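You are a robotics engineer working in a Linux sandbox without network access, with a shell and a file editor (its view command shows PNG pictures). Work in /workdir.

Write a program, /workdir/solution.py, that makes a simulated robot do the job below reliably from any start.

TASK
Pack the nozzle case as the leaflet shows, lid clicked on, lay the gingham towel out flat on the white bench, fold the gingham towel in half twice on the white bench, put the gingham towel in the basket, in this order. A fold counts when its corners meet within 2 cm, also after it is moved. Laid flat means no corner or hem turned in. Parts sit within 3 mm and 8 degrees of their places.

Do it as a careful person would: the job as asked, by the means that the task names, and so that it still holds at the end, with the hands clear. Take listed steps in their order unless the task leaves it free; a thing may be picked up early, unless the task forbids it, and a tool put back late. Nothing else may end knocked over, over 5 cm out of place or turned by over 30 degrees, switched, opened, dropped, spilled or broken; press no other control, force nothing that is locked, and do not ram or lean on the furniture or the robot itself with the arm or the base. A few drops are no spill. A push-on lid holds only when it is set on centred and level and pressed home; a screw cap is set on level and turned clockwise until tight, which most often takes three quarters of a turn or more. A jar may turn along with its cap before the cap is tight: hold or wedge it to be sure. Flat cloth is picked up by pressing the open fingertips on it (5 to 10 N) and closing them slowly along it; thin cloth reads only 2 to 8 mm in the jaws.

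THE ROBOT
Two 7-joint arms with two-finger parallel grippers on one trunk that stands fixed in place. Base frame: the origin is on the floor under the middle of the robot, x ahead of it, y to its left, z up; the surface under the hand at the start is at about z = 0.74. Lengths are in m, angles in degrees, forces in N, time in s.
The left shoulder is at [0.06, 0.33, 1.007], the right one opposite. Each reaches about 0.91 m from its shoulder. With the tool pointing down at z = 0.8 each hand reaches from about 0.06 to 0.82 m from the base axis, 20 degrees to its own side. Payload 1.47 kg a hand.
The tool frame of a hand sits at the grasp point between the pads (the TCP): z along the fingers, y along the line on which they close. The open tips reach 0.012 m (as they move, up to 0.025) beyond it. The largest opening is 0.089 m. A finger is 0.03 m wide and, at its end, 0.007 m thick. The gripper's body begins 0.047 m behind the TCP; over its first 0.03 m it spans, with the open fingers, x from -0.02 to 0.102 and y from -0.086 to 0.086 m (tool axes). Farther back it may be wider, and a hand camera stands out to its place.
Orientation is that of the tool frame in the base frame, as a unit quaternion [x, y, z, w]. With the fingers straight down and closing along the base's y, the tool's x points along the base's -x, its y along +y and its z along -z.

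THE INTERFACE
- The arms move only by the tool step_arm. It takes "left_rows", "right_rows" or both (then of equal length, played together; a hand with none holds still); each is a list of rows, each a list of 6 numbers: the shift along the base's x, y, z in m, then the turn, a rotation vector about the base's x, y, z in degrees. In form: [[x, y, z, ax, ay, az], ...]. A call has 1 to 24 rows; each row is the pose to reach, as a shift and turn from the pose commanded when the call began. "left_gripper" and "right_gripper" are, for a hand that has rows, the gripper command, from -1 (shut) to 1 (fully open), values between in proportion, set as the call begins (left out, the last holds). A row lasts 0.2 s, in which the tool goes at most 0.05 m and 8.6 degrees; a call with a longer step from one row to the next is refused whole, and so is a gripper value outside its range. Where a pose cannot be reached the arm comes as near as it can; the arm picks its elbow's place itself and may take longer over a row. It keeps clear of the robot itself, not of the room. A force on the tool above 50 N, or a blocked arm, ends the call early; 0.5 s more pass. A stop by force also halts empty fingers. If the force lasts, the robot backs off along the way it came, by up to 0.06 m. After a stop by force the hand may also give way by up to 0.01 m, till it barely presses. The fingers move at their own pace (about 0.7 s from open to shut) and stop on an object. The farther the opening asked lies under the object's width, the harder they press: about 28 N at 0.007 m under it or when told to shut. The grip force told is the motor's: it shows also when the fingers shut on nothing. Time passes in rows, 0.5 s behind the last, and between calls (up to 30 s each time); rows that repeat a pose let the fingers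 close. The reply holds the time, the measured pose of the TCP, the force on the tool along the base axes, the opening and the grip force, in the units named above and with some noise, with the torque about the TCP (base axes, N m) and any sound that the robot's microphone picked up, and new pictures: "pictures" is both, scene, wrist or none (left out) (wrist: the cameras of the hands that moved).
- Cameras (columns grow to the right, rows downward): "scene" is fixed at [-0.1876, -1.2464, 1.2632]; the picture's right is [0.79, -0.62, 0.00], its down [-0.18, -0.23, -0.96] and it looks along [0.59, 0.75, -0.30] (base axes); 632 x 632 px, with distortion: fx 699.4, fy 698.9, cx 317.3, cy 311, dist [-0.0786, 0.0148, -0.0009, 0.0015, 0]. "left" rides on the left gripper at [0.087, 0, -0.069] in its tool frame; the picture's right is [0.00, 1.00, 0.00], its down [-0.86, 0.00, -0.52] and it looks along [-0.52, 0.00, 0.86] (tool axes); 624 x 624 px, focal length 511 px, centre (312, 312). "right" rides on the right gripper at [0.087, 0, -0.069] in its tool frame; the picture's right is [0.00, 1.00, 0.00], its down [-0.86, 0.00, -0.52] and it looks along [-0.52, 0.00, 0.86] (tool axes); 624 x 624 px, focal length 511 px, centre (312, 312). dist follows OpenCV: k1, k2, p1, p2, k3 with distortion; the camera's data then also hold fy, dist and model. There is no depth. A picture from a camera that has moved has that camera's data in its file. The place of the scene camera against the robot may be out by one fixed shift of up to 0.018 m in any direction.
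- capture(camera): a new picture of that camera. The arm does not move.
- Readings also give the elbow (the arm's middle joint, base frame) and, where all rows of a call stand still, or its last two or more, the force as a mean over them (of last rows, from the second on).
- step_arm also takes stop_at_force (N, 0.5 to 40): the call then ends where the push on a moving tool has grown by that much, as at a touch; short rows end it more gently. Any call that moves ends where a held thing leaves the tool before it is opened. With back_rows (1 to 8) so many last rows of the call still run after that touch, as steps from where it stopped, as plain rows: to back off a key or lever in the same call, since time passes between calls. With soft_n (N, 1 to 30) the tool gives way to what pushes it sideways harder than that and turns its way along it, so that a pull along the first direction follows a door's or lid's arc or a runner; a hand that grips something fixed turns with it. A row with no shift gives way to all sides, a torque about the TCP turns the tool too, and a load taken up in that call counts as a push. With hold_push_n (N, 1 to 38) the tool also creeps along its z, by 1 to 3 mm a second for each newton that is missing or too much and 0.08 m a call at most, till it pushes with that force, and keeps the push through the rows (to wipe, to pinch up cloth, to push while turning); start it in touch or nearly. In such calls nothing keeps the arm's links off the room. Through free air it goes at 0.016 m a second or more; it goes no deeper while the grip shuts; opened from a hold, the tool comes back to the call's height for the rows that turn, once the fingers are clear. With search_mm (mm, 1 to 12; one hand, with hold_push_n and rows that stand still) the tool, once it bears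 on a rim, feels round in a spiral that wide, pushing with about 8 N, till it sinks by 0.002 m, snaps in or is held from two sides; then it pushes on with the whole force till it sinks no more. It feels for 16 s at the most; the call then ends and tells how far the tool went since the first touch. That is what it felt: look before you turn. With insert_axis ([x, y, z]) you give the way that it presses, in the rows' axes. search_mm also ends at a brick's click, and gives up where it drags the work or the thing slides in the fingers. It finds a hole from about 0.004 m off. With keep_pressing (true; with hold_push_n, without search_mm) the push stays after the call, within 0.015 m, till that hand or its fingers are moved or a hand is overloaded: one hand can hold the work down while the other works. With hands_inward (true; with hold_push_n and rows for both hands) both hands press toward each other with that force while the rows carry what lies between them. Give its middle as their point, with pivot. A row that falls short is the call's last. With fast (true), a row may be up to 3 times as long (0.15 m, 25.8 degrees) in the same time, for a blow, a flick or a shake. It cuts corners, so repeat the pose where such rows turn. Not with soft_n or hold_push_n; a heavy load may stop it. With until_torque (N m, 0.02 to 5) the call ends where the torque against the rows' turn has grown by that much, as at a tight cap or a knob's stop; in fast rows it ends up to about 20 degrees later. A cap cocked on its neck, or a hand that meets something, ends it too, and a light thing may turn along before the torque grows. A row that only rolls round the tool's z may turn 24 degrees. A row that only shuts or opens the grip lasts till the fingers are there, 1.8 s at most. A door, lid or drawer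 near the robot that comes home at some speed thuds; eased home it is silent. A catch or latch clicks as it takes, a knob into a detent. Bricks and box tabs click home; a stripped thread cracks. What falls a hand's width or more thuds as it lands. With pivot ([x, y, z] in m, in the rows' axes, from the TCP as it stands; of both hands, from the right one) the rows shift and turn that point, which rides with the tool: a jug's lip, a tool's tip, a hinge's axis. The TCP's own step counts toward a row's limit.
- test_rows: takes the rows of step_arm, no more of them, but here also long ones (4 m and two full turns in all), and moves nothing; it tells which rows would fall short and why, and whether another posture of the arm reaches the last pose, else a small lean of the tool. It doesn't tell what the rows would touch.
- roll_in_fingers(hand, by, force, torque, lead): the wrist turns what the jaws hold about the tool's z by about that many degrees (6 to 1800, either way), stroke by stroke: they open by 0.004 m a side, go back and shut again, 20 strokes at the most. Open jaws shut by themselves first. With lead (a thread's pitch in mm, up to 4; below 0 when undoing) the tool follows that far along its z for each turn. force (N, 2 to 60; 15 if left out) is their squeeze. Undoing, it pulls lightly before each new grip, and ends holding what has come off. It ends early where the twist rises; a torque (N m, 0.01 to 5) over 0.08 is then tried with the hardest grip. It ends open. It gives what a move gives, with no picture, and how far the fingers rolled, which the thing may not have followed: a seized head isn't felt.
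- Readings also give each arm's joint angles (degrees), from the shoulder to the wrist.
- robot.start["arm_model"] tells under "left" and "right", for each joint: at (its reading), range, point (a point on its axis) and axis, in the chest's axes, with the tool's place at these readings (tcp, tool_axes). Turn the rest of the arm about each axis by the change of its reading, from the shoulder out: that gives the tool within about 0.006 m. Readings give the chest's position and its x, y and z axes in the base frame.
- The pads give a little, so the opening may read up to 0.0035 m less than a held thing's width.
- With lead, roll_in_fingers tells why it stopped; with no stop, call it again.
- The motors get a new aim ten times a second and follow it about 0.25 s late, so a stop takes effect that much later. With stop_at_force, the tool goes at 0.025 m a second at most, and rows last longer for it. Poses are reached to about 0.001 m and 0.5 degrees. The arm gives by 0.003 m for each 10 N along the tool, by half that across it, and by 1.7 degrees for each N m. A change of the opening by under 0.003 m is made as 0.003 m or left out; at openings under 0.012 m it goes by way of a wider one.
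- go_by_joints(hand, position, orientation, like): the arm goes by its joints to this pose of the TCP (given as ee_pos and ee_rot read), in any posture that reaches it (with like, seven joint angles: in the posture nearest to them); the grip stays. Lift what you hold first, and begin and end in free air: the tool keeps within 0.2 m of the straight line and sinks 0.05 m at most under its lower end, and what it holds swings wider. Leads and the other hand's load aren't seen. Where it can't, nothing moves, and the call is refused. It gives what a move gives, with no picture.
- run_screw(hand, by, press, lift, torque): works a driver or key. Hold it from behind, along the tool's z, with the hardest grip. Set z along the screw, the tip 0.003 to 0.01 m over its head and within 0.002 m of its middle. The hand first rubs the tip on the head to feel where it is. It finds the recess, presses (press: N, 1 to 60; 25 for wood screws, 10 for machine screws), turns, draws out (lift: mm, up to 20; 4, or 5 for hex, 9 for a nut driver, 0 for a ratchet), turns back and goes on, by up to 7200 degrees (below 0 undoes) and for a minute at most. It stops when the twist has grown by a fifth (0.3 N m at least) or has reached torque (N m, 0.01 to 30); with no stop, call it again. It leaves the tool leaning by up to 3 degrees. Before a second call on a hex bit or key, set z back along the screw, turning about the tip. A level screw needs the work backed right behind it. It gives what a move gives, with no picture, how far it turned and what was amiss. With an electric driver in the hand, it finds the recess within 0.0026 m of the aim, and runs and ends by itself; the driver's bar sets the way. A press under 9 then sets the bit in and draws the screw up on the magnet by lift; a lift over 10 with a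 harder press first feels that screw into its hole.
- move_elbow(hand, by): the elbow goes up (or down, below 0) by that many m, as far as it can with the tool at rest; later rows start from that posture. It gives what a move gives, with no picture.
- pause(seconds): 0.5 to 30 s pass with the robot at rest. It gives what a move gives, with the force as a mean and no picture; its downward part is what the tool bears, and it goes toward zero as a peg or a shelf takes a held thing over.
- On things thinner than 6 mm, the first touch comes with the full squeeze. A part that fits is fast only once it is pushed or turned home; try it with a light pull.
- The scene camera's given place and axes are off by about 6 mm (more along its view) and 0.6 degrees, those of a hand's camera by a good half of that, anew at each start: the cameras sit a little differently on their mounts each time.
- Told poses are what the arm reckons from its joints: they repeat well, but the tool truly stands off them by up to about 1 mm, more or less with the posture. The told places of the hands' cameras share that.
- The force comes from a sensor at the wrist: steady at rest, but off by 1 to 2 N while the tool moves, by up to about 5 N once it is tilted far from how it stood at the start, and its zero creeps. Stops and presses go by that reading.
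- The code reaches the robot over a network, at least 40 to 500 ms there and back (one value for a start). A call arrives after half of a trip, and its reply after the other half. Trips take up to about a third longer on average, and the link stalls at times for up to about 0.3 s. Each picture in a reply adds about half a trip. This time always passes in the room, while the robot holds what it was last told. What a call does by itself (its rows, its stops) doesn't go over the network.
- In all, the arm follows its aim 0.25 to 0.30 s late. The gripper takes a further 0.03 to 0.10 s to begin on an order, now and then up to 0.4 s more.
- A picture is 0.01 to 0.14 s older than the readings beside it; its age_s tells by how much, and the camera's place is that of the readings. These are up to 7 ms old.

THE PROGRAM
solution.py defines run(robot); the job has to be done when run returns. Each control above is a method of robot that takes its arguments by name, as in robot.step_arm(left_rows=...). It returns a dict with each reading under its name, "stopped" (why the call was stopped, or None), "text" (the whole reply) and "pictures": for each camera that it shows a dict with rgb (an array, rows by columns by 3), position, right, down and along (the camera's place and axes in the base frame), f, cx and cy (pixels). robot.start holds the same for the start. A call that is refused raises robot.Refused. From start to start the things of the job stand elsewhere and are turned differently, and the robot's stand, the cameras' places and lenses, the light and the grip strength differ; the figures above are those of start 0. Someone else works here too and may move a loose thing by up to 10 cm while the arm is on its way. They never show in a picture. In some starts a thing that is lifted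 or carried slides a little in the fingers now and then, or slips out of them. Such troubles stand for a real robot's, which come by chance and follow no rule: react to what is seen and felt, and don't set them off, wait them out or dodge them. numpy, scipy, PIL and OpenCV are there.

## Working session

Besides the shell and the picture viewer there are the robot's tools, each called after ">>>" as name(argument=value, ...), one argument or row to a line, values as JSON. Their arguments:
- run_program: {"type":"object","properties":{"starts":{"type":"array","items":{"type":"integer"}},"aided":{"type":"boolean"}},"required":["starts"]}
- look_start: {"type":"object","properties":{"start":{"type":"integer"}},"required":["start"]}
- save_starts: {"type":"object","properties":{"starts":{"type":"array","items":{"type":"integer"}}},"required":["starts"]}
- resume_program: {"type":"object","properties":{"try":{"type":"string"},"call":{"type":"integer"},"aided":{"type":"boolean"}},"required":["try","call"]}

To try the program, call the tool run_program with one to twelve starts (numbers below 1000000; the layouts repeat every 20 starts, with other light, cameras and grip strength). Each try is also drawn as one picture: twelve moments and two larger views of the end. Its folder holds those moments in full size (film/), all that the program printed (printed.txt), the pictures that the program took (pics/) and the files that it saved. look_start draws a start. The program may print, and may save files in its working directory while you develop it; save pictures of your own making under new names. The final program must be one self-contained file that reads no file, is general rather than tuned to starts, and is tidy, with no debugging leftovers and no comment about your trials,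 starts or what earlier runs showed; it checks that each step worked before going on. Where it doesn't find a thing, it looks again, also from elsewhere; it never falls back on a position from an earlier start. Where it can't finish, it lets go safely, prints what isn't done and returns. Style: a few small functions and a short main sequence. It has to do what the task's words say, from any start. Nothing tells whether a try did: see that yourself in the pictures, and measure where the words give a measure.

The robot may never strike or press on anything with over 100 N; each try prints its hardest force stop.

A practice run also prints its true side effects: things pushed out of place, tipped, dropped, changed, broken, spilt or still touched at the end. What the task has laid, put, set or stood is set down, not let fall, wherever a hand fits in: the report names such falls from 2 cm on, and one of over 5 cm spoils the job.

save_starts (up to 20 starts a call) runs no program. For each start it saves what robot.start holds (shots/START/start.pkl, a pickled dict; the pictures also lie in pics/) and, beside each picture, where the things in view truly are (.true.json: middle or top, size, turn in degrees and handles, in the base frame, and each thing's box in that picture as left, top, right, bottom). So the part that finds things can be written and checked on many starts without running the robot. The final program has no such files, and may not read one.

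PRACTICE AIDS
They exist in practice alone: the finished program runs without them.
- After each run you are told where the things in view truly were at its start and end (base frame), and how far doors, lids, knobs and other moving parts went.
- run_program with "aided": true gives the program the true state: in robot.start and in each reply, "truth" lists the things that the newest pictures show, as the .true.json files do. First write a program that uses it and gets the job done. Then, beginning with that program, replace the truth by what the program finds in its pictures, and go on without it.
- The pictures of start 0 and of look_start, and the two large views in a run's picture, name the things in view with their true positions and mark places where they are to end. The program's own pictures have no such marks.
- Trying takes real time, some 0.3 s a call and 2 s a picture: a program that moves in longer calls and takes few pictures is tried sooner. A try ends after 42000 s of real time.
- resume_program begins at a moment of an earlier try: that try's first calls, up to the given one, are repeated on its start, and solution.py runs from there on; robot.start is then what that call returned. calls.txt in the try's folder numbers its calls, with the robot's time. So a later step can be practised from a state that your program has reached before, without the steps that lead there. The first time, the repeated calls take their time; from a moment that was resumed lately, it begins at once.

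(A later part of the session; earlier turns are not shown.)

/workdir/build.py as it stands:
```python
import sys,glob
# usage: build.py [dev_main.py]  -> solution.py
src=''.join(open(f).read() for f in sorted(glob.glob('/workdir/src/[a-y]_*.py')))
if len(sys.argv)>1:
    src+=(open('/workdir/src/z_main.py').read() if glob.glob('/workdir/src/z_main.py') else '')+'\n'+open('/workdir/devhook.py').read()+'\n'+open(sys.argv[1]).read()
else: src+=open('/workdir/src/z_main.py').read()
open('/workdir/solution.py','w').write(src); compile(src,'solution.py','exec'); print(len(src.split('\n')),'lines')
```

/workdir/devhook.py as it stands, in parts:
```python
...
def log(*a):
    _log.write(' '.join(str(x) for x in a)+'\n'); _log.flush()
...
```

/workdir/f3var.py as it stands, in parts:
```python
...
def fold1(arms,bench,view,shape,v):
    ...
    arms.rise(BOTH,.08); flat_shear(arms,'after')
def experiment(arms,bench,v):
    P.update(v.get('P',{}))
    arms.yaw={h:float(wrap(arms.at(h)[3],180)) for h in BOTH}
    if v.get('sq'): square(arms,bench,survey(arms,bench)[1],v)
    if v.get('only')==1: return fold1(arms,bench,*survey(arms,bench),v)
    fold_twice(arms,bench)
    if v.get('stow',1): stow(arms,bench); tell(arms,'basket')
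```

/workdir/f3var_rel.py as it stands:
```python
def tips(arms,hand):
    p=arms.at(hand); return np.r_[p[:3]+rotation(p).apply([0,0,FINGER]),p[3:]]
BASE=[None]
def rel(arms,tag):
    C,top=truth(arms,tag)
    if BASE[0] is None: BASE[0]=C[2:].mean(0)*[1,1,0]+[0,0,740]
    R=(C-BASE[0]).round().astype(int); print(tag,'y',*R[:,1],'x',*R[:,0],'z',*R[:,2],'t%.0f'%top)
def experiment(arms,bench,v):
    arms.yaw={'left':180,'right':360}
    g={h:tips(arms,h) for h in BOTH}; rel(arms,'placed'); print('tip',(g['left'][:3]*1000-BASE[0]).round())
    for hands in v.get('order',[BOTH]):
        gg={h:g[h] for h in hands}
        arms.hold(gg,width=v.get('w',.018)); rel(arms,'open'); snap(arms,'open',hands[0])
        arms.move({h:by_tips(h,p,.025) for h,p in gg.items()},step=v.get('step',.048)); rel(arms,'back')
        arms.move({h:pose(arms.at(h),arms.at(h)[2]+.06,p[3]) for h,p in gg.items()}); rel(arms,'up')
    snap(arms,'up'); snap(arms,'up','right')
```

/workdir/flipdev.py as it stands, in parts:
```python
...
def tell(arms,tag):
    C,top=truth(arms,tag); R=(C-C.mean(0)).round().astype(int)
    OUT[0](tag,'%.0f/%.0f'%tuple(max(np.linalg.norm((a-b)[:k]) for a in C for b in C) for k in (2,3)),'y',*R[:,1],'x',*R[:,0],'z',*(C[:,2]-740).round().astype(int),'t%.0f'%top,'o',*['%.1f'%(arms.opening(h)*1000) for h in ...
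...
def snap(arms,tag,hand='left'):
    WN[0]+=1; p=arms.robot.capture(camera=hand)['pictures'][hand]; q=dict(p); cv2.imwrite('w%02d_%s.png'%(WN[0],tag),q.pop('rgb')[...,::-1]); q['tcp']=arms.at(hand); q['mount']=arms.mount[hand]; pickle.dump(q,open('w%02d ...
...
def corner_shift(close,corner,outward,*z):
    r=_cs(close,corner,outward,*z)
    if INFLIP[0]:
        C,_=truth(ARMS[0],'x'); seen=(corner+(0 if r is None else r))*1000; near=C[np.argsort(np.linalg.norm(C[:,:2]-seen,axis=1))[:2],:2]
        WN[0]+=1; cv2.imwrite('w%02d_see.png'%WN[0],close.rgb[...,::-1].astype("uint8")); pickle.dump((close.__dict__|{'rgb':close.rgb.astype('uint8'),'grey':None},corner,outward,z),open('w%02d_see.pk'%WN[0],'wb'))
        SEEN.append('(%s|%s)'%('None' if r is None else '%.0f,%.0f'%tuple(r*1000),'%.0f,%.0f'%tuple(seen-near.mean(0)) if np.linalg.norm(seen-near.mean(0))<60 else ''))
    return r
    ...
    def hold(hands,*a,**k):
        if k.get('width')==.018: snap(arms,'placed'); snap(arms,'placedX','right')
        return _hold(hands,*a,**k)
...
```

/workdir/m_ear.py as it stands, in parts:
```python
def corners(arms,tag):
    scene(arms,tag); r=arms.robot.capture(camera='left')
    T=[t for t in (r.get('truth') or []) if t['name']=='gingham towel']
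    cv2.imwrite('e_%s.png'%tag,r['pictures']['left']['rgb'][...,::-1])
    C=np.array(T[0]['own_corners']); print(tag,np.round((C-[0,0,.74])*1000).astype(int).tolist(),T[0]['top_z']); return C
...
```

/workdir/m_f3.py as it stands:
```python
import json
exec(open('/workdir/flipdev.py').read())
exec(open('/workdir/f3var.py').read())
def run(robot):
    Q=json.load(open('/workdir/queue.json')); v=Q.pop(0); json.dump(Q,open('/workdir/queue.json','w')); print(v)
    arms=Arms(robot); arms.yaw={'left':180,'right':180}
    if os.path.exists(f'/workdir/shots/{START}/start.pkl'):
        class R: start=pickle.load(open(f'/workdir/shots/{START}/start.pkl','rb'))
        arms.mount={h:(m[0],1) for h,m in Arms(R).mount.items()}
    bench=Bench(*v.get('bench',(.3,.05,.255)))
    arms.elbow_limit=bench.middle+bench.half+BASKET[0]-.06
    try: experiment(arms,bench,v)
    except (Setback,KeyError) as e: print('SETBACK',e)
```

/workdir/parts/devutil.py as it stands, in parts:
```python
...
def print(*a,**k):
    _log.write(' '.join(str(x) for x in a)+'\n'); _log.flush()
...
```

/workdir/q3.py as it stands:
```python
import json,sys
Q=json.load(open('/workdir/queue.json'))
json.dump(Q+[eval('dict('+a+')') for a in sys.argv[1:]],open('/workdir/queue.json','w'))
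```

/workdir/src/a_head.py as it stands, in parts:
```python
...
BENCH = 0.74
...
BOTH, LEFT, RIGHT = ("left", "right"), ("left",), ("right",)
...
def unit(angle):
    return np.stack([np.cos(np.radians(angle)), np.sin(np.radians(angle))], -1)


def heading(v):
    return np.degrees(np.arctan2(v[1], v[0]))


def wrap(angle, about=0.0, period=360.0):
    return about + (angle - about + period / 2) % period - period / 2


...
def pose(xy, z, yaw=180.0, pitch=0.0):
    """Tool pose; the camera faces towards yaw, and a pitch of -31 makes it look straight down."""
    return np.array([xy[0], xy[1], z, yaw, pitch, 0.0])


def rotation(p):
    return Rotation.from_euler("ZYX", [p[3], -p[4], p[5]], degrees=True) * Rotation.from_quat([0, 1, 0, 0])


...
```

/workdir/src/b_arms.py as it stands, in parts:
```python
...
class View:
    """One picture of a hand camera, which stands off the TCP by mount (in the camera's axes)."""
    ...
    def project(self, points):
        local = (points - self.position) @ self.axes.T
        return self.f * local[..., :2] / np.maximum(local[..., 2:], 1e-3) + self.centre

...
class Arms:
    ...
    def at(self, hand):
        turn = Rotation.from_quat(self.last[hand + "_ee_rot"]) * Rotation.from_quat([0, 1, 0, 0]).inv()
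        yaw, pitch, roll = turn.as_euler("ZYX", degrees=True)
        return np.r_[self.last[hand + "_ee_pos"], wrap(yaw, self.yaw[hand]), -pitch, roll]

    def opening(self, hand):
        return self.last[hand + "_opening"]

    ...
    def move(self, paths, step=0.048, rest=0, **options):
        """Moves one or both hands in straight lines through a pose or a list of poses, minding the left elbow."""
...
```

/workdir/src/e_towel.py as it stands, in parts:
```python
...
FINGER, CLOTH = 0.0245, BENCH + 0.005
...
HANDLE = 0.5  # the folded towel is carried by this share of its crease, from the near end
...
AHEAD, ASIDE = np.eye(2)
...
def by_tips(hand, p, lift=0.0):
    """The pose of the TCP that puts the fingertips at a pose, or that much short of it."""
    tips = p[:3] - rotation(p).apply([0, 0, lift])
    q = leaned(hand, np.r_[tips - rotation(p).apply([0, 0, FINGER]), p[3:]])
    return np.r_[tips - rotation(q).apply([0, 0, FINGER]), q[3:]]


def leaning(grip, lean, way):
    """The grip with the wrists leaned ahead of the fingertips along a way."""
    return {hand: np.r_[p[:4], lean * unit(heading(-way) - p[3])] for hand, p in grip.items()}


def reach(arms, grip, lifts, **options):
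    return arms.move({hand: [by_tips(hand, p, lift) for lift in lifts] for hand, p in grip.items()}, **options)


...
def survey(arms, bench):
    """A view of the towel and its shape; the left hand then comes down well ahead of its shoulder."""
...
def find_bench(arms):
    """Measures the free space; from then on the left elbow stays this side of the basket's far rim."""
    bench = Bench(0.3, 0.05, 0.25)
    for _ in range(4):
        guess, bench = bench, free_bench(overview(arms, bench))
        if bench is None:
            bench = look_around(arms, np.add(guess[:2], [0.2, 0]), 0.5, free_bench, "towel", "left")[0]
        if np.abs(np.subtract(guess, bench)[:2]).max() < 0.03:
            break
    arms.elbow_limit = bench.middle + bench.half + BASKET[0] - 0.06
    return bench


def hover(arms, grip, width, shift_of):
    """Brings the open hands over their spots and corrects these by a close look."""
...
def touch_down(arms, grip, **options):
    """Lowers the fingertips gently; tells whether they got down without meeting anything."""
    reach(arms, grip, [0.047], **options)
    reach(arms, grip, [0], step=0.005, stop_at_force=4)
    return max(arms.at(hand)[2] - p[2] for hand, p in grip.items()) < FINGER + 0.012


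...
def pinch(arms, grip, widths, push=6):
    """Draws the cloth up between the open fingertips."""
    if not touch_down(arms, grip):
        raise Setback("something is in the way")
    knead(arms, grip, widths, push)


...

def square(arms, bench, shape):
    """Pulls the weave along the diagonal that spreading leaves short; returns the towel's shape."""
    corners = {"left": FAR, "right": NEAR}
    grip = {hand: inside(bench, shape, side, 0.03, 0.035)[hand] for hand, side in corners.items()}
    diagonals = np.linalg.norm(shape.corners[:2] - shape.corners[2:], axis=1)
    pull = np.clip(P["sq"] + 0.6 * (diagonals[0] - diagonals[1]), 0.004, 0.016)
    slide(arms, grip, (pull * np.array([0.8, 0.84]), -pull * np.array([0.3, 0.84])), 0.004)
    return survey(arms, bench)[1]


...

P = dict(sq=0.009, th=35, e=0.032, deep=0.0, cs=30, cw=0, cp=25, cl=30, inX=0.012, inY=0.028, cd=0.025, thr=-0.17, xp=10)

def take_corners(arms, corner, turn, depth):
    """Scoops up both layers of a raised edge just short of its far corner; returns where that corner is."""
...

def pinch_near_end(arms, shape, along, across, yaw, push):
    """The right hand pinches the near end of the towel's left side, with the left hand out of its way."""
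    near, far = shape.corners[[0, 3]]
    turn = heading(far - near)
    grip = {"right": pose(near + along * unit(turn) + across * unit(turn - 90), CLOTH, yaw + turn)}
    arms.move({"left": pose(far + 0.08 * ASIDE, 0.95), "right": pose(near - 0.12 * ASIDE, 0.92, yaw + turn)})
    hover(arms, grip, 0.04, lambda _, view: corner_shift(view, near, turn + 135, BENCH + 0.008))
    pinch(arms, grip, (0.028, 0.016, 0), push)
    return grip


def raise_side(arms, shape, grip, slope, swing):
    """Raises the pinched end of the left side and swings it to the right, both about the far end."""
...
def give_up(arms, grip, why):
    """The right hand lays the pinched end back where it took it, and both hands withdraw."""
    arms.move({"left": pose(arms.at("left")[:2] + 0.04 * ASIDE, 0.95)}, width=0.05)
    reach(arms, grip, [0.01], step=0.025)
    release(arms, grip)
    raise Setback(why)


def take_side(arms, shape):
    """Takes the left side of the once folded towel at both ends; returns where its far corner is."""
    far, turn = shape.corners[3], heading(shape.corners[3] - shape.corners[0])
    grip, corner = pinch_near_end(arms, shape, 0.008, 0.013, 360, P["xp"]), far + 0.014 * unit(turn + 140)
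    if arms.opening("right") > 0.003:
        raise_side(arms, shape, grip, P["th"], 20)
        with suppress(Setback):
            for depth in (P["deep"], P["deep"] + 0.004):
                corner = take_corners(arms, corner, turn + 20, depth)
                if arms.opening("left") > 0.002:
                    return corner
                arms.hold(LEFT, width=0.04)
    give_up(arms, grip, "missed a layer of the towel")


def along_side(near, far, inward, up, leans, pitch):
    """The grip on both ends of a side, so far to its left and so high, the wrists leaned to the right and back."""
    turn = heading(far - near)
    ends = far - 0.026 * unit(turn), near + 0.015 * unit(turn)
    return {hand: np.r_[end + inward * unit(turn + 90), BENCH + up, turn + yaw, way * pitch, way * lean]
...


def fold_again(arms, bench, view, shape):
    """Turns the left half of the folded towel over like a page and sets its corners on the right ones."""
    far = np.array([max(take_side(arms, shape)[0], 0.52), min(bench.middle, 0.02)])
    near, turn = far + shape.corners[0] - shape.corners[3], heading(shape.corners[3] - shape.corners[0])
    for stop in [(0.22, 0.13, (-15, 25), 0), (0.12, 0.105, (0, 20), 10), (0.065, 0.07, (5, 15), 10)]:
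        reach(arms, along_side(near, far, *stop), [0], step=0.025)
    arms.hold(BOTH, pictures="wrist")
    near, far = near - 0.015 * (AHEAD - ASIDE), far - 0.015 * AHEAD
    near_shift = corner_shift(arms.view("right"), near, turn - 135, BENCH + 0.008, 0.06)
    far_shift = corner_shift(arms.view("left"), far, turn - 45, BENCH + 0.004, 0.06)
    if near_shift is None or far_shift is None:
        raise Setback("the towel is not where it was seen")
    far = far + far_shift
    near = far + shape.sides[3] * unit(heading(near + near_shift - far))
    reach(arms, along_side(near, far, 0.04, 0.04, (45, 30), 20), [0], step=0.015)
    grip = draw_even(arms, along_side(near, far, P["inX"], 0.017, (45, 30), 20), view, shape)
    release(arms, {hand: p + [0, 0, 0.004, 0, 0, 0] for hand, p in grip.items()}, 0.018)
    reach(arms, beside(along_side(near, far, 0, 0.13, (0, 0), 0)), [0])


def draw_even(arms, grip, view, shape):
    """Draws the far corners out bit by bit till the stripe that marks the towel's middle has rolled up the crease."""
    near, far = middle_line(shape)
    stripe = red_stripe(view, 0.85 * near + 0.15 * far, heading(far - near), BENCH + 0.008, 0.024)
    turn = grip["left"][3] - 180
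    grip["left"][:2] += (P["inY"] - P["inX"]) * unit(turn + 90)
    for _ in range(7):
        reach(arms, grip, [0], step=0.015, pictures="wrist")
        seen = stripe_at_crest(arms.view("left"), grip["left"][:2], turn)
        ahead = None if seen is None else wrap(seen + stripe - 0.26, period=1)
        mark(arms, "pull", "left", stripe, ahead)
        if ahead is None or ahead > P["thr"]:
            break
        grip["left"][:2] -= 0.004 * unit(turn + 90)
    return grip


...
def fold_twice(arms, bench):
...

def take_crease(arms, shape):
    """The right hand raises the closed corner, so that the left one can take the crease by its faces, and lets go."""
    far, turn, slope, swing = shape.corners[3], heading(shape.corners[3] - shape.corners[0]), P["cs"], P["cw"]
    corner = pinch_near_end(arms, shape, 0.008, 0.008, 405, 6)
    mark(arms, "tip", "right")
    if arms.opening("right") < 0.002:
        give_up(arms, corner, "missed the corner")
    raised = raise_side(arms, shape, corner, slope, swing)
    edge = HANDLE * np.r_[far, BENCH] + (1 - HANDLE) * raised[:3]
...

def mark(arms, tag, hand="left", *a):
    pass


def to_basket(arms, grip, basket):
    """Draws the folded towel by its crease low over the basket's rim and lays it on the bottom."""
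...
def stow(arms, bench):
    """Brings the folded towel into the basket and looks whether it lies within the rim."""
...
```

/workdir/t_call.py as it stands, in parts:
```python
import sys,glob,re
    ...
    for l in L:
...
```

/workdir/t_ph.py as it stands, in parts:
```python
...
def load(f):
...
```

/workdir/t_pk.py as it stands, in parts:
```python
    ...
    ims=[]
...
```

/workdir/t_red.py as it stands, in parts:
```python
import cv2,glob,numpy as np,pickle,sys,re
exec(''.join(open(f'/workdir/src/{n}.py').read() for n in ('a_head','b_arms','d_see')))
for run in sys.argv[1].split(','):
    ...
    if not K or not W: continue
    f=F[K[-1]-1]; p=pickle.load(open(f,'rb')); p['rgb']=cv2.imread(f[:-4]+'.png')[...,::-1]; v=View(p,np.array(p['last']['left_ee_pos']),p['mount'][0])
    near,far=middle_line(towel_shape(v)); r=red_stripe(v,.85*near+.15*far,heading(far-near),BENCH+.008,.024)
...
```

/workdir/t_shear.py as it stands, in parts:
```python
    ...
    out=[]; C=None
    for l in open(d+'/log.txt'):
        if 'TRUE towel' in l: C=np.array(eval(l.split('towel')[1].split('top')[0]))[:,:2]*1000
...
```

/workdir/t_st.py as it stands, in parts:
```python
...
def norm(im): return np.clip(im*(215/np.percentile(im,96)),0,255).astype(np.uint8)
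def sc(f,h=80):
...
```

```bash
cd /workdir && python3 - <<'E'
import cv2,glob,numpy as np
from t_st import norm,sc
ims=[]
for s in (1712,1714,1703,1710):
    d=f'runs/097_start{s}'
    W=sorted(glob.glob(d+'/w*_see.png')); 
    ims+=[cv2.resize(norm(cv2.imread(f)[100:560,82:542]),(260,260),interpolation=cv2.INTER_AREA) for f in W[:2]]
    ims+=[cv2.resize(sc(f,70),(260,260)) for f in sorted(glob.glob(d+'/*_scene_once.png'))[:1]+sorted(glob.glob(d+'/*_scene_pinched2.png'))[:1]]
    cv2.putText(ims[-4],str(s),(3,14),0,.5,(255,0,0),1)
cv2.imwrite('v/a.png',np.vstack([np.hstack(ims[i:i+4]) for i in range(0,len(ims),4)]))
E
```

```text
(no output)
```

View /workdir/v/a.png

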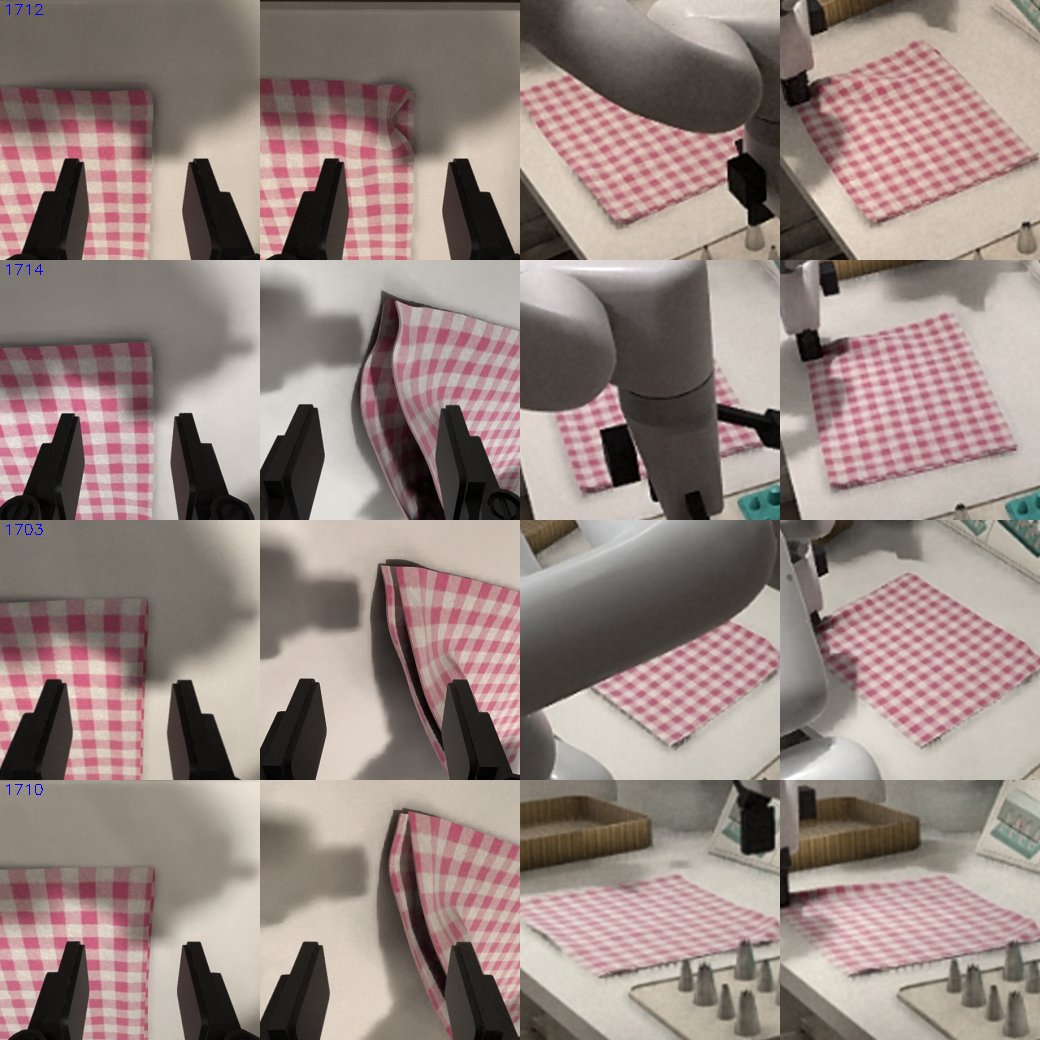

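```bash
cd /workdir && python3 - <<'E'
import cv2,glob,numpy as np
from t_st import norm,sc
ims=[]
for r,s in (('097',1703),('090',1604),('090',1600),('097',1704),('097',1710)):
    d=f'runs/{r}_start{s}'
    for t in ('crease','handed','end'):
        f=sorted(glob.glob(d+f'/w*_{t}.png'))[-1]; ims.append(cv2.resize(norm(cv2.imread(f)[200:500,162:462]),(230,230),interpolation=cv2.INTER_AREA))
    cv2.putText(ims[-3],str(s),(3,14),0,.5,(255,0,0),1)
cv2.imwrite('v/a.png',np.hstack([np.vstack(ims[i:i+3]) for i in range(0,len(ims),3)]))
E
python3 t_call.py 097 12 13 14 03
```

```text
097_start1703 flatten@15 fold_once@141 fold_again@168 stow@219 bench=(0.247,-0.000,0.282)
097_start1712 flatten@12 fold_once@125 fold_again@153 put_down@174 fold_again@186 put_down@207 fold_again@219 stow@270 bench=(0.343,0.010,0.255)
097_start1713 flatten@14 fold_once@128 fold_again@157 put_down@193 flatten@206 bench=(0.197,-0.014,0.262)
097_start1714 flatten@13 fold_once@114 fold_again@137 put_down@173 fold_again@179 stow@244 bench=(0.397,0.095,0.275)
```

View /workdir/v/a.png

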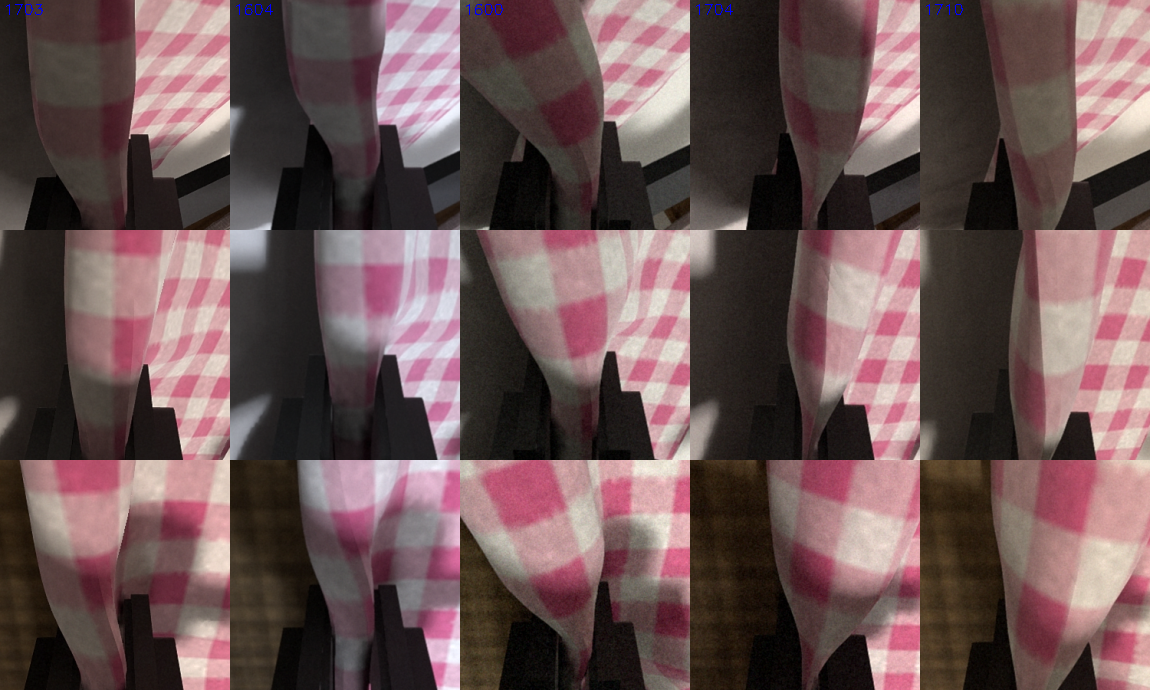

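```bash
cd /workdir && python3 - <<'E'
import cv2,glob,numpy as np,pickle
exec(''.join(open(f'/workdir/src/{n}.py').read() for n in ('a_head','b_arms','d_see')))
ims=[]
for L in range(20):
    D=[d for d in sorted(glob.glob('runs/0[5-9]?_start*')) if int(d.split('start')[1])%20==L and len(glob.glob(d+'/*_left_overview.pkl'))>3 and 'free_bench' in open(d+'/log.txt').read()]
    if not D: continue
    d=D[-1]; b=[float(x) for x in [l for l in open(d+'/log.txt') if 'free_bench' in l][-1].split('=')[1].strip(' ()\n').split()]
    f=sorted(glob.glob(d+'/*_left_overview.pkl'))[3]; p=pickle.load(open(f,'rb')); im=cv2.imread(f[:-4]+'.png'); p['rgb']=im[...,::-1]; v=View(p,np.array(p['last']['left_ee_pos']),p['mount'][0])
    X,Y=np.meshgrid(b[0]+np.arange(.5,.2,-.003),b[1]+np.arange(.33,-.33,-.003),indexing='ij'); px=np.float32(v.project(np.dstack([X,Y,X*0+.74])))
    o=cv2.remap(im,px,None,cv2.INTER_AREA); o=np.uint8(np.clip(o*(215/np.percentile(o,96)),0,255)); cv2.line(o,(0,43),(220,43),(255,0,0),1); cv2.putText(o,'%d f%.2f'%(L,b[0]),(60,95),0,.45,(0,0,0),1); ims.append(o)
ims+=[ims[0]*0]*(-len(ims)%5); cv2.imwrite('v/a.png',np.vstack([np.hstack(ims[i:i+5]) for i in range(0,len(ims),5)]))
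E
```

```text
(no output)
```

View /workdir/v/a.png

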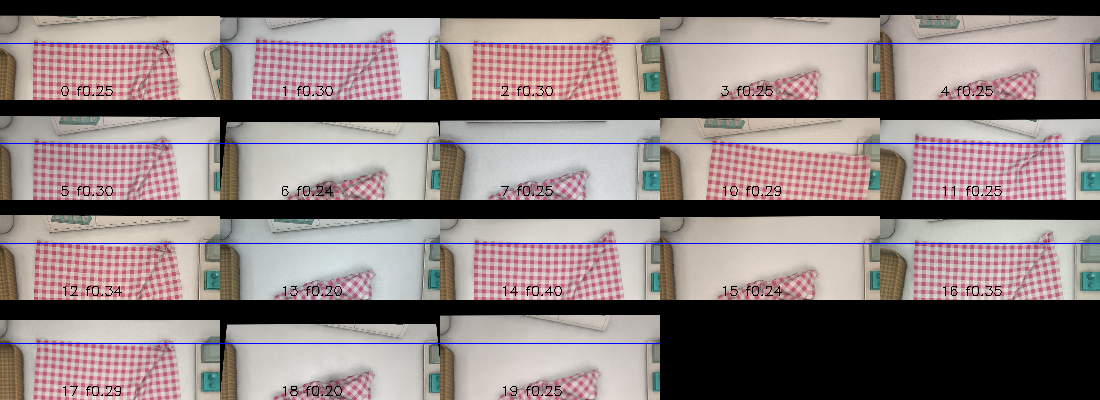

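```bash
cd /workdir && python3 - <<'E'
s=open('src/e_towel.py').read()
s=s.replace('''def pinch_near_end(arms, shape, along, across, yaw, push):''','''def pinch_near_end(arms, shape, along, across, yaw, push, lean):''')
s=s.replace('''    hover(arms, grip, 0.04, lambda _, view: corner_shift(view, near, turn + 135, BENCH + 0.008))
    pinch(arms, grip, (0.028, 0.016, 0), push)''','''    hover(arms, grip, 0.04, lambda _, view: corner_shift(view, near, turn + 135, BENCH + 0.008))
    pinch(arms, leaning(grip, lean, unit(turn + 90)), (0.028, 0.016, 0), push)''')
s=s.replace('360, P["xp"])','360, P["xp"], P["xr"])').replace('405, 6)','405, 6, 0)').replace('xp=10)','xp=10, xr=5, rg=15)').replace('inY=0.028','inY=0.036')
s=s.replace('along_side(near, far, 0.04, 0.04, (45, 30), 20)','along_side(near, far, 0.045, 0.04, (45, 30), 20)').replace('for _ in range(7):\n        reach(arms, grip, [0], step=0.015, pic','for _ in range(8):\n        reach(arms, grip, [0], step=0.015, pic')
old=s[s.index('def take_crease('):s.index('def mark(')]
new='''def squeeze_crease(arms, edge, yaw):
    """Takes the raised crease by its faces; where it jams flat across the jaws, again at another slant."""
    for lean in (P["cl"], P["cl"] + P["rg"], P["cl"] - P["rg"]):
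        grip = {"left": np.r_[edge, yaw, P["cp"], lean]}
        if lean == P["cl"]:
            reach(arms, grip, [0.08], width=0.06)
            reach(arms, grip, [0.02])
        else:
            arms.hold(LEFT, width=0.035)
        reach(arms, grip, [-P["cd"]], step=0.008, stop_at_force=4)
        for width in (0.035, 0.02, 0):
            arms.hold(LEFT, width=width)
        mark(arms, "crease")
        if arms.opening("left") < 0.007:
            break
    return arms.opening("left") > 0.003


def hand_over(arms, edge, raised, turn):
    """Both hands bring the crease down level, and the right one lets go of it; returns the left one's grip."""
    span = np.linalg.norm(raised[:3] - edge) - 0.005
    grip = {"left": pose(edge, BENCH + 0.03, 180 + turn)}
    level = leaning({"right": pose(edge[:2] - span * unit(turn - 8), BENCH + 0.04, raised[3])}, 20, unit(turn - 170))
    reach(arms, {**leaning(grip, 25, ASIDE), **level}, [0], step=0.02)
    arms.hold(RIGHT, width=0.028)
    back = by_tips("right", level["right"], 0.03)
    arms.move({"right": [back, back + [0, -0.08, 0.02, 0, 0, 0], pose(back[:2] + [0.03, -0.2], 0.88, 270)]})
    mark(arms, "handed")
    return grip


def take_crease(arms, shape):
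    """The right hand raises the closed corner, so that the left one can take the crease; returns its grip."""
    far, turn = shape.corners[3], heading(shape.corners[3] - shape.corners[0])
    corner = pinch_near_end(arms, shape, 0.008, 0.008, 405, 6, 0)
    mark(arms, "tip", "right")
    if arms.opening("right") < 0.002:
        give_up(arms, corner, "missed the corner")
    raised = raise_side(arms, shape, corner, P["cs"], 0)
    edge = HANDLE * np.r_[far, BENCH] + (1 - HANDLE) * raised[:3]
    if not squeeze_crease(arms, edge, 180 + turn):
        give_up(arms, corner, "missed the crease")
    return hand_over(arms, edge, raised, turn)


'''
s=s.replace(old,new)
open('src/e_towel.py','w').write(s)
s=open('f3var.py').read()
s=s[:s.index('def experiment')]+'''def tips(arms,hand):
    p=arms.at(hand); return np.r_[p[:3]+rotation(p).apply([0,0,FINGER]),p[3:]]
def experiment(arms,bench,v):
    P.update(v.get('P',{}))
    arms.yaw={h:float(wrap(arms.at(h)[3],180)) for h in BOTH}
    if 'regrip' in v:
        arms.yaw['right']=405; t=tips(arms,'left'); edge=t[:3]-rotation(t).apply([0,0,.025]); raised=tips(arms,'right'); tell(arms,'U')
        for lean in v['regrip']:
            arms.hold(LEFT,width=.035); reach(arms,{'left':np.r_[edge,t[3],25,lean]},[-.025],step=.008,stop_at_force=4)
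            for w in (.035,.02,0): arms.hold(LEFT,width=w)
            mark(arms,'crease')
            if arms.opening('left')<.007: break
        to_basket(arms,hand_over(arms,edge,raised,t[3]-180),np.array(v['basket'])); tell(arms,'basket'); return
    if v.get('sq'): square(arms,bench,survey(arms,bench)[1],v)
    if v.get('only')==1: return fold1(arms,bench,*survey(arms,bench),v)
    if v.get('only')==2:
        try: fold_again(arms,bench,*survey(arms,bench))
        except Setback as e: print('SETBACK',e,arms.at('left'),arms.at('right'),[l for l in arms.last['text'].split('\\n') if 'joint' in l or 'short' in l or 'reach' in l]); return
    else: fold_twice(arms,bench)
    if v.get('stow',1): stow(arms,bench); tell(arms,'basket')
'''
s=s.replace('def square(','def square0(')
open('f3var.py','w').write(s)
E
grep -n "TELL crease" -B3 runs/097_start1703/log.txt | cut -c1-120; grep -n "find_basket" runs/097_start1703/log.txt | head -1; sed -n 225,310p runs/097_start1703/calls.txt | tr '\n' ';' | sed 's/ s step_arm//g' | cut -c1-1200
```

```text
332-    475.6 l[0.4475, 0.1556, 0.7908]y180 F[-0.8, -0.2, -0.4] o40.1 e[0.21, 0.28, 1.26] w0.040  
333-    476.6 l[0.4475, 0.1557, 0.7908]y180 F[-0.4, -0.4, -0.1] o19.9 e[0.21, 0.28, 1.26] w0.020  
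334-    477.9 l[0.4474, 0.1557, 0.7908]y180 F[-0.9, -0.1, -0.1] o10.1 e[0.21, 0.28, 1.26] w0.000  
335:TELL crease 9/14 y -2 6 -2 -2 x -4 2 2 1 z 13 13 1 11 t108 o 10.1 2.4
260:  > find_basket () = [0.4529 0.4207 7.8393]
225 374.8 s move_elbow;226 376.5;227 378.0;228 379.5 s move_elbow;229 380.4;230 382.4;231 383.5;232 385.1;233 386.9;234 388.6;235 390.3;236 392.0;237 393.7;238 394.8;239 396.9;240 398.6;241 399.6;242 402.2;243 403.6;244 404.6;245 405.8;246 407.6;247 407.8 s capture;248 408.1 s capture;249 408.4 s capture;250 409.9;251 410.8;252 412.1;253 413.4;254 414.5;255 415.4;256 416.7;257 419.2;258 420.3 s move_elbow;259 421.2;260 422.9;261 424.3 s move_elbow;262 426.0;263 427.7;264 429.4;265 431.2;266 432.9;267 434.6;268 435.7;269 437.2 s move_elbow;270 438.1;271 440.1;272 441.1;273 442.8;274 444.6;275 446.2;276 447.9;277 449.6;278 451.3;279 452.8;280 455.0;281 456.7;282 457.7;283 460.4;284 461.6;285 462.9;286 464.3;287 466.0;288 466.2 s capture;289 466.4 s capture;290 466.7 s capture;291 468.3;292 470.0;293 470.9;294 471.9;295 474.4;296 475.6;297 476.6;298 477.9;299 478.0 s capture;300 478.3 s capture;301 480.0;302 481.1;303 486.4;304 486.6 s capture;305 486.9 s capture;306 487.2 s capture;307 489.4;308 489.6 s capture;309 494.2;310 494.4 s capture;
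```

```bash
cd /workdir && python3 build.py m_f3.py; echo '[]' > queue.json; python3 q3.py "bench=(0.247,0,0.282),regrip=[45,15],basket=[.4529,.4207,7.84]" "bench=(0.343,0.010,0.255),only=2" "bench=(0.197,-0.014,0.262),only=2"
```

```text
1298 lines
```

>>> resume_program(
  try="097_start1703",
  call=298,
  aided=true,
)

```text
start 1703: the program ran to its end; ended at 502 s after 19 calls; force stops 0; side effects: none; picture: runs/098_start1703/film.png
truly, at the start (base frame, m): nozzle case middle [0.501, -0.38, 0.76], turned -90.0 degrees; large piping nozzle middle [0.416, -0.315, 0.764], turned -90.0 degrees; large piping nozzle middle [0.351, -0.358, 0.764], turned -90.0 degrees; large piping nozzle middle [0.416, -0.401, 0.764], turned -90.0 degrees; large piping nozzle middle [0.351, -0.444, 0.764], turned -90.0 degrees; small piping nozzle middle [0.351, -0.315, 0.759], turned -90.0 degrees; small piping nozzle middle [0.416, -0.358, 0.759], turned -90.0 degrees; small piping nozzle middle [0.351, -0.401, 0.759], turned -90.0 degrees; small piping nozzle middle [0.416, -0.444, 0.759], turned -90.0 degrees; nozzle case lid middle [0.586, -0.38, 0.769], turned -90.0 degrees; gingham towel middle [0.454, -0.027, 0.762], its own corners [[0.441, -0.002, 0.741], [0.523, -0.15, 0.745], [0.374, -0.132, 0.741], [0.417, 0.143, 0.761]], 21% lying open; white bench top [0.596, -0.005, 0.74], turned -90.0 degrees; draining tray middle [0.461, -0.38, 0.744], turned -90.0 degrees
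truly, at the end (base frame, m): nozzle case middle [0.501, -0.38, 0.76], turned -90.0 degrees; large piping nozzle middle [0.416, -0.315, 0.764], turned -90.0 degrees; large piping nozzle middle [0.351, -0.358, 0.764], turned -90.0 degrees; large piping nozzle middle [0.416, -0.401, 0.764], turned -90.0 degrees; large piping nozzle middle [0.351, -0.444, 0.764], turned -90.0 degrees; small piping nozzle middle [0.351, -0.315, 0.759], turned -90.0 degrees; small piping nozzle middle [0.416, -0.358, 0.759], turned -90.0 degrees; small piping nozzle middle [0.351, -0.401, 0.759], turned -90.0 degrees; small piping nozzle middle [0.416, -0.444, 0.759], turned -90.0 degrees; nozzle case lid middle [0.586, -0.38, 0.769], turned -90.0 degrees; gingham towel middle [0.444, 0.422, 0.749], its own corners [[0.563, 0.359, 0.756], [0.561, 0.368, 0.758], [0.568, 0.366, 0.747], [0.566, 0.362, 0.755]], 26% lying open; white bench top [0.596, -0.005, 0.74], turned -90.0 degrees; basket top [0.452, 0.423, 0.745], turned -82.0 degrees; basket middle [0.452, 0.423, 0.762], turned -82.0 degrees; purple t-shirt middle [0.779, 0.4, 0.776], its own corners (two of the hem, then the upper outer ends) [[0.787, 0.321, 0.745], [0.776, 0.394, 0.745], [0.877, 0.452, 0.745], [0.705, 0.343, 0.745]], the middle of its top edge [0.801, 0.485, 0.749], 20% lying open; washing tub middle [0.789, 0.398, 0.782], turned 2.0 degrees
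{'bench': [0.247, 0, 0.282], 'regrip': [45, 15], 'basket': [0.4529, 0.4207, 7.84]}
U 9/14 y -2 6 -2 -2 x -4 2 2 1 z 13 13 1 11 t108 o 10.1 2.4
crease 9/13 y -2 5 0 -2 x -4 2 2 1 z 11 13 1 10 t108 o 3.6 2.4
end o 3.6
basket 9/13 y -5 4 2 -2 x -2 -4 4 2 z 16 18 7 15 t23 o 27.6 28.3
```

>>> resume_program(
  try="097_start1712",
  call=153,
  aided=true,
)

```text
start 1712: the program ran to its end; ended at 338 s after 26 calls; force stops 0; side effects: none; picture: runs/099_start1712/film.png
truly, at the start (base frame, m): nozzle case middle [0.605, -0.347, 0.76], turned -91.0 degrees; large piping nozzle middle [0.521, -0.281, 0.764], turned -91.0 degrees; large piping nozzle middle [0.455, -0.323, 0.764], turned -91.0 degrees; large piping nozzle middle [0.52, -0.367, 0.764], turned -91.0 degrees; large piping nozzle middle [0.454, -0.409, 0.764], turned -91.0 degrees; small piping nozzle middle [0.456, -0.28, 0.759], turned -91.0 degrees; small piping nozzle middle [0.52, -0.324, 0.759], turned -91.0 degrees; small piping nozzle middle [0.455, -0.366, 0.759], turned -91.0 degrees; small piping nozzle middle [0.519, -0.41, 0.759], turned -91.0 degrees; nozzle case lid middle [0.69, -0.348, 0.769], turned -91.0 degrees; gingham towel middle [0.554, -0.027, 0.762], its own corners [[0.541, -0.002, 0.741], [0.623, -0.15, 0.745], [0.474, -0.132, 0.741], [0.517, 0.143, 0.761]], 21% lying open; white bench top [0.696, -0.005, 0.74], turned -90.0 degrees; draining tray middle [0.565, -0.346, 0.744], turned -91.0 degrees; basket middle [0.534, 0.402, 0.762], turned -83.0 degrees
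truly, at the end (base frame, m): nozzle case middle [0.605, -0.347, 0.76], turned -91.0 degrees; large piping nozzle middle [0.521, -0.281, 0.764], turned -91.0 degrees; large piping nozzle middle [0.455, -0.323, 0.764], turned -91.0 degrees; large piping nozzle middle [0.52, -0.367, 0.764], turned -91.0 degrees; large piping nozzle middle [0.454, -0.409, 0.764], turned -91.0 degrees; small piping nozzle middle [0.456, -0.28, 0.759], turned -91.0 degrees; small piping nozzle middle [0.52, -0.324, 0.759], turned -91.0 degrees; small piping nozzle middle [0.455, -0.366, 0.759], turned -91.0 degrees; small piping nozzle middle [0.519, -0.41, 0.759], turned -91.0 degrees; nozzle case lid middle [0.69, -0.348, 0.769], turned -91.0 degrees; gingham towel middle [0.512, 0.006, 0.742], its own corners [[0.623, -0.155, 0.745], [0.625, -0.153, 0.748], [0.626, 0.162, 0.752], [0.626, 0.161, 0.741]], 51% lying open; white bench top [0.696, -0.005, 0.74], turned -90.0 degrees; basket top [0.534, 0.402, 0.745], turned -83.0 degrees; basket middle [0.534, 0.402, 0.762], turned -83.0 degrees; purple t-shirt middle [0.871, 0.435, 0.776], its own corners (two of the hem, then the upper outer ends) [[0.876, 0.356, 0.745], [0.869, 0.428, 0.745], [0.972, 0.481, 0.745], [0.794, 0.382, 0.745]], the middle of its top edge [0.898, 0.519, 0.749], 20% lying open; washing tub middle [0.882, 0.432, 0.782], turned -1.0 degrees
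{'bench': [0.343, 0.01, 0.255], 'only': 2}
once 316/316 y -158 -157 158 158 x -1 1 2 -1 z 5 8 13 1 t15 o 88.9 88.9
seen (5,3|)
pull 
SETBACK missed a layer of the towel [  0.6344   0.2674   0.9495 179.7708  -0.3438  -0.0007] [  0.4085   0.1439   0.8539 358.6253   0.1187  -0.3423] ['left_joint angles: [-1.1, 21.6, 8.8, 92.0, -3.6, 66.4, 8.3]', 'right_joint angles: [48.0, 29.5, 6.9, 96.1, -4.5, 54.8, -122.1]', "right joints allow a turn about the tool's z of: [330.0, -80.0]"]
```

>>> resume_program(
  try="097_start1713",
  call=157,
  aided=true,
)

```text
start 1713: the program ran to its end; ended at 476 s after 113 calls; force stops 0; side effects: none; picture: runs/100_start1713/film.png
truly, at the start (base frame, m): nozzle case middle [0.453, -0.385, 0.76], turned -93.0 degrees; large piping nozzle middle [0.372, -0.316, 0.764], turned -93.0 degrees; large piping nozzle middle [0.305, -0.355, 0.764], turned -93.0 degrees; large piping nozzle middle [0.367, -0.402, 0.764], turned -93.0 degrees; large piping nozzle middle [0.3, -0.441, 0.764], turned -93.0 degrees; small piping nozzle middle [0.307, -0.312, 0.759], turned -93.0 degrees; small piping nozzle middle [0.37, -0.359, 0.759], turned -93.0 degrees; small piping nozzle middle [0.302, -0.398, 0.759], turned -93.0 degrees; small piping nozzle middle [0.365, -0.445, 0.759], turned -93.0 degrees; nozzle case lid middle [0.538, -0.39, 0.769], turned -93.0 degrees; gingham towel middle [0.404, -0.027, 0.762], its own corners [[0.391, -0.003, 0.741], [0.473, -0.15, 0.745], [0.324, -0.132, 0.741], [0.367, 0.143, 0.761]], 21% lying open; white bench top [0.546, -0.005, 0.74], turned -90.0 degrees; basket top [0.399, 0.371, 0.745], turned -89.0 degrees; draining tray middle [0.413, -0.383, 0.744], turned -93.0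 degrees; nozzle leaflet middle [0.716, -0.041, 0.873], turned -84.0 degrees
truly, at the end (base frame, m): nozzle case middle [0.453, -0.385, 0.76], turned -93.0 degrees; large piping nozzle middle [0.372, -0.316, 0.764], turned -93.0 degrees; large piping nozzle middle [0.305, -0.355, 0.764], turned -93.0 degrees; large piping nozzle middle [0.367, -0.402, 0.764], turned -93.0 degrees; large piping nozzle middle [0.3, -0.441, 0.764], turned -93.0 degrees; small piping nozzle middle [0.307, -0.312, 0.759], turned -93.0 degrees; small piping nozzle middle [0.37, -0.359, 0.759], turned -93.0 degrees; small piping nozzle middle [0.302, -0.398, 0.759], turned -93.0 degrees; small piping nozzle middle [0.365, -0.445, 0.759], turned -93.0 degrees; nozzle case lid middle [0.538, -0.39, 0.769], turned -93.0 degrees; gingham towel middle [0.383, 0.372, 0.749], its own corners [[0.493, 0.292, 0.753], [0.494, 0.3, 0.754], [0.492, 0.295, 0.746], [0.493, 0.294, 0.751]], 25% lying open; white bench top [0.546, -0.005, 0.74], turned -90.0 degrees; basket top [0.399, 0.371, 0.745], turned -89.0 degrees; draining tray middle [0.413, -0.383, 0.744], turned -93.0 degrees; nozzle leaflet middle [0.716, -0.041, 0.873], turned -84.0 degrees; basket middle [0.399, 0.371, 0.762], turned -89.0 degrees
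{'bench': [0.197, -0.014, 0.262], 'only': 2}
once 317/317 y 155 157 -152 -160 x 5 3 -2 -5 z 3 2 1 13 t14 o 88.8 88.8
shut 2,1,13 -2,2,11 o 2.9 7.7
seen (-6,-4|) (11,-7|2,-2) (0,7|) (0,-1|-2,-0)
pull s0.24 0.03@24/-5
laid 10/14 y -3 7 -2 -3 x 0 1 0 0 z 14 12 1 12 t23 o 17.5 18.5
crease 10/14 y -3 6 -1 -3 x -2 3 -1 -1 z 14 12 1 12 t114 o 10.1 2.4
crease 10/13 y -3 6 -1 -3 x -1 3 0 -1 z 13 12 1 11 t114 o 4.1 2.4
end o 4.1
basket 8/10 y -3 5 0 -1 x 0 1 -1 0 z 13 14 6 11 t22 o 88.3 27.6
```

```bash
cd /workdir && python3 - <<'E'
s=open('f3var.py').read()
s=s.replace("    if v.get('sq'):","""    if 'xp' in v:
        shape=survey(arms,bench)[1]; near,far=shape.corners[[0,3]]; turn=heading(far-near); along,across,yaw,push,lean,W=v['xp']
        grip={"right": pose(near + along * unit(turn) + across * unit(turn - 90), CLOTH, yaw + turn)}
        arms.move({"left": pose(far + 0.08 * ASIDE, 0.95), "right": pose(near - 0.12 * ASIDE, 0.92, yaw + turn)})
        hover(arms, grip, W[0], lambda _, view: corner_shift(view, near, turn + 135, BENCH + 0.008))
        g=leaning(grip, lean, unit(turn + 90)); touch_down(arms,g); arms.hold(g,rows=3,hold_push_n=push); snap(arms,'k','right')
        for w in W[1:]: arms.hold(g,rows=1+(w==0),hold_push_n=push,width=w); snap(arms,'k','right')
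        print('X',arms.opening('right')); raise_side(arms,shape,grip,35,20); snap(arms,'k','right'); tell(arms,'raised'); print('X',arms.opening('right'))
        corner=take_corners(arms,far + 0.014 * unit(turn + 140),turn+20,0); snap(arms,'k'); tell(arms,'Y'); return
    if 'probe' in v:
        arms.yaw['right']=360
        for dx,dy,lx,px in v['probe']:
            G={h:tips(arms,h) for h in BOTH}; G={h:np.r_[p[:2]+[dx,dy],BENCH+.017,p[3:]] for h,p in G.items()}; G['right'][4:]=px,lx; G['right'][1]-=.018
            call={}
            for h in BOTH:
                p,here=by_tips(h,G[h]),arms.at(h); call[h+'_rows']=[np.r_[p[:3]-here[:3],(rotation(p)*rotation(here).inv()).as_rotvec(degrees=True)].tolist()]
            print(dx,dy,lx,px,G['right'][:2],arms.robot.test_rows(**call)['text'][:330])
        return
    if v.get('sq'):""")
open('f3var.py','w').write(s)
E
python3 build.py m_f3.py; echo '[]' > queue.json; python3 q3.py "bench=(0.343,0.010,0.255),xp=(.008,.013,360,10,0,(.04,.028,.016,0))" "bench=(0.343,0.010,0.255),xp=(.018,.016,360,10,0,(.046,.036,.026,.016,0))" "bench=(0.197,-0.014,0.262),probe=[(0,0,30,20),(.015,0,30,20),(0,.02,30,20),(0,0,30,10),(0,0,20,20),(-.015,0,25,10)]"; sed -n 188,194p runs/097_start1713/calls.txt
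```

```text
1298 lines
188 349.3 s step_arm
189 350.8 s step_arm
190 351.8 s step_arm
191 352.4 s capture
192 352.8 s capture
193 355.6 s step_arm
194 361.6 s step_arm
```

>>> resume_program(
  try="097_start1712",
  call=153,
  aided=true,
)

```text
start 1712: the program ran to its end; ended at 344 s after 37 calls; force stops 0; side effects: nz towel is still touched; picture: runs/101_start1712/film.png
truly, at the start (base frame, m): nozzle case middle [0.605, -0.347, 0.76], turned -91.0 degrees; large piping nozzle middle [0.521, -0.281, 0.764], turned -91.0 degrees; large piping nozzle middle [0.455, -0.323, 0.764], turned -91.0 degrees; large piping nozzle middle [0.52, -0.367, 0.764], turned -91.0 degrees; large piping nozzle middle [0.454, -0.409, 0.764], turned -91.0 degrees; small piping nozzle middle [0.456, -0.28, 0.759], turned -91.0 degrees; small piping nozzle middle [0.52, -0.324, 0.759], turned -91.0 degrees; small piping nozzle middle [0.455, -0.366, 0.759], turned -91.0 degrees; small piping nozzle middle [0.519, -0.41, 0.759], turned -91.0 degrees; nozzle case lid middle [0.69, -0.348, 0.769], turned -91.0 degrees; gingham towel middle [0.554, -0.027, 0.762], its own corners [[0.541, -0.002, 0.741], [0.623, -0.15, 0.745], [0.474, -0.132, 0.741], [0.517, 0.143, 0.761]], 21% lying open; white bench top [0.696, -0.005, 0.74], turned -90.0 degrees; draining tray middle [0.565, -0.346, 0.744], turned -91.0 degrees; basket middle [0.534, 0.402, 0.762], turned -83.0 degrees
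truly, at the end (base frame, m): nozzle case middle [0.605, -0.347, 0.76], turned -91.0 degrees; large piping nozzle middle [0.521, -0.281, 0.764], turned -91.0 degrees; large piping nozzle middle [0.455, -0.323, 0.764], turned -91.0 degrees; large piping nozzle middle [0.52, -0.367, 0.764], turned -91.0 degrees; large piping nozzle middle [0.454, -0.409, 0.764], turned -91.0 degrees; small piping nozzle middle [0.456, -0.28, 0.759], turned -91.0 degrees; small piping nozzle middle [0.52, -0.324, 0.759], turned -91.0 degrees; small piping nozzle middle [0.455, -0.366, 0.759], turned -91.0 degrees; small piping nozzle middle [0.519, -0.41, 0.759], turned -91.0 degrees; nozzle case lid middle [0.69, -0.348, 0.769], turned -91.0 degrees; gingham towel middle [0.514, 0.005, 0.76], its own corners [[0.619, -0.149, 0.744], [0.622, -0.145, 0.748], [0.593, 0.16, 0.752], [0.617, 0.164, 0.741]], 41% lying open; white bench top [0.696, -0.005, 0.74], turned -90.0 degrees; basket middle [0.534, 0.402, 0.762], turned -83.0 degrees; nozzle leaflet middle [0.863, -0.004, 0.873], turned -85.0 degrees; purple t-shirt middle [0.871, 0.435, 0.776], its own corners (two of the hem, then the upper outer ends) [[0.876, 0.356, 0.745], [0.869, 0.428, 0.745], [0.972, 0.481, 0.745], [0.794, 0.382, 0.745]], the middle of its top edge [0.898, 0.519, 0.749], 20% lying open; washing tub middle [0.882, 0.432, 0.782], turned -1.0 degrees
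{'bench': [0.343, 0.01, 0.255], 'xp': [0.008, 0.013, 360, 10, 0, [0.04, 0.028, 0.016, 0]]}
X 0.0025
raised 315/315 y -158 -155 156 157 x 7 9 -23 8 z 5 8 8 1 t136 o 88.9 2.5
X 0.0025
Y 313/313 y -156 -152 152 156 x 6 9 -20 4 z 4 8 12 1 t136 o 2.5 2.5
```

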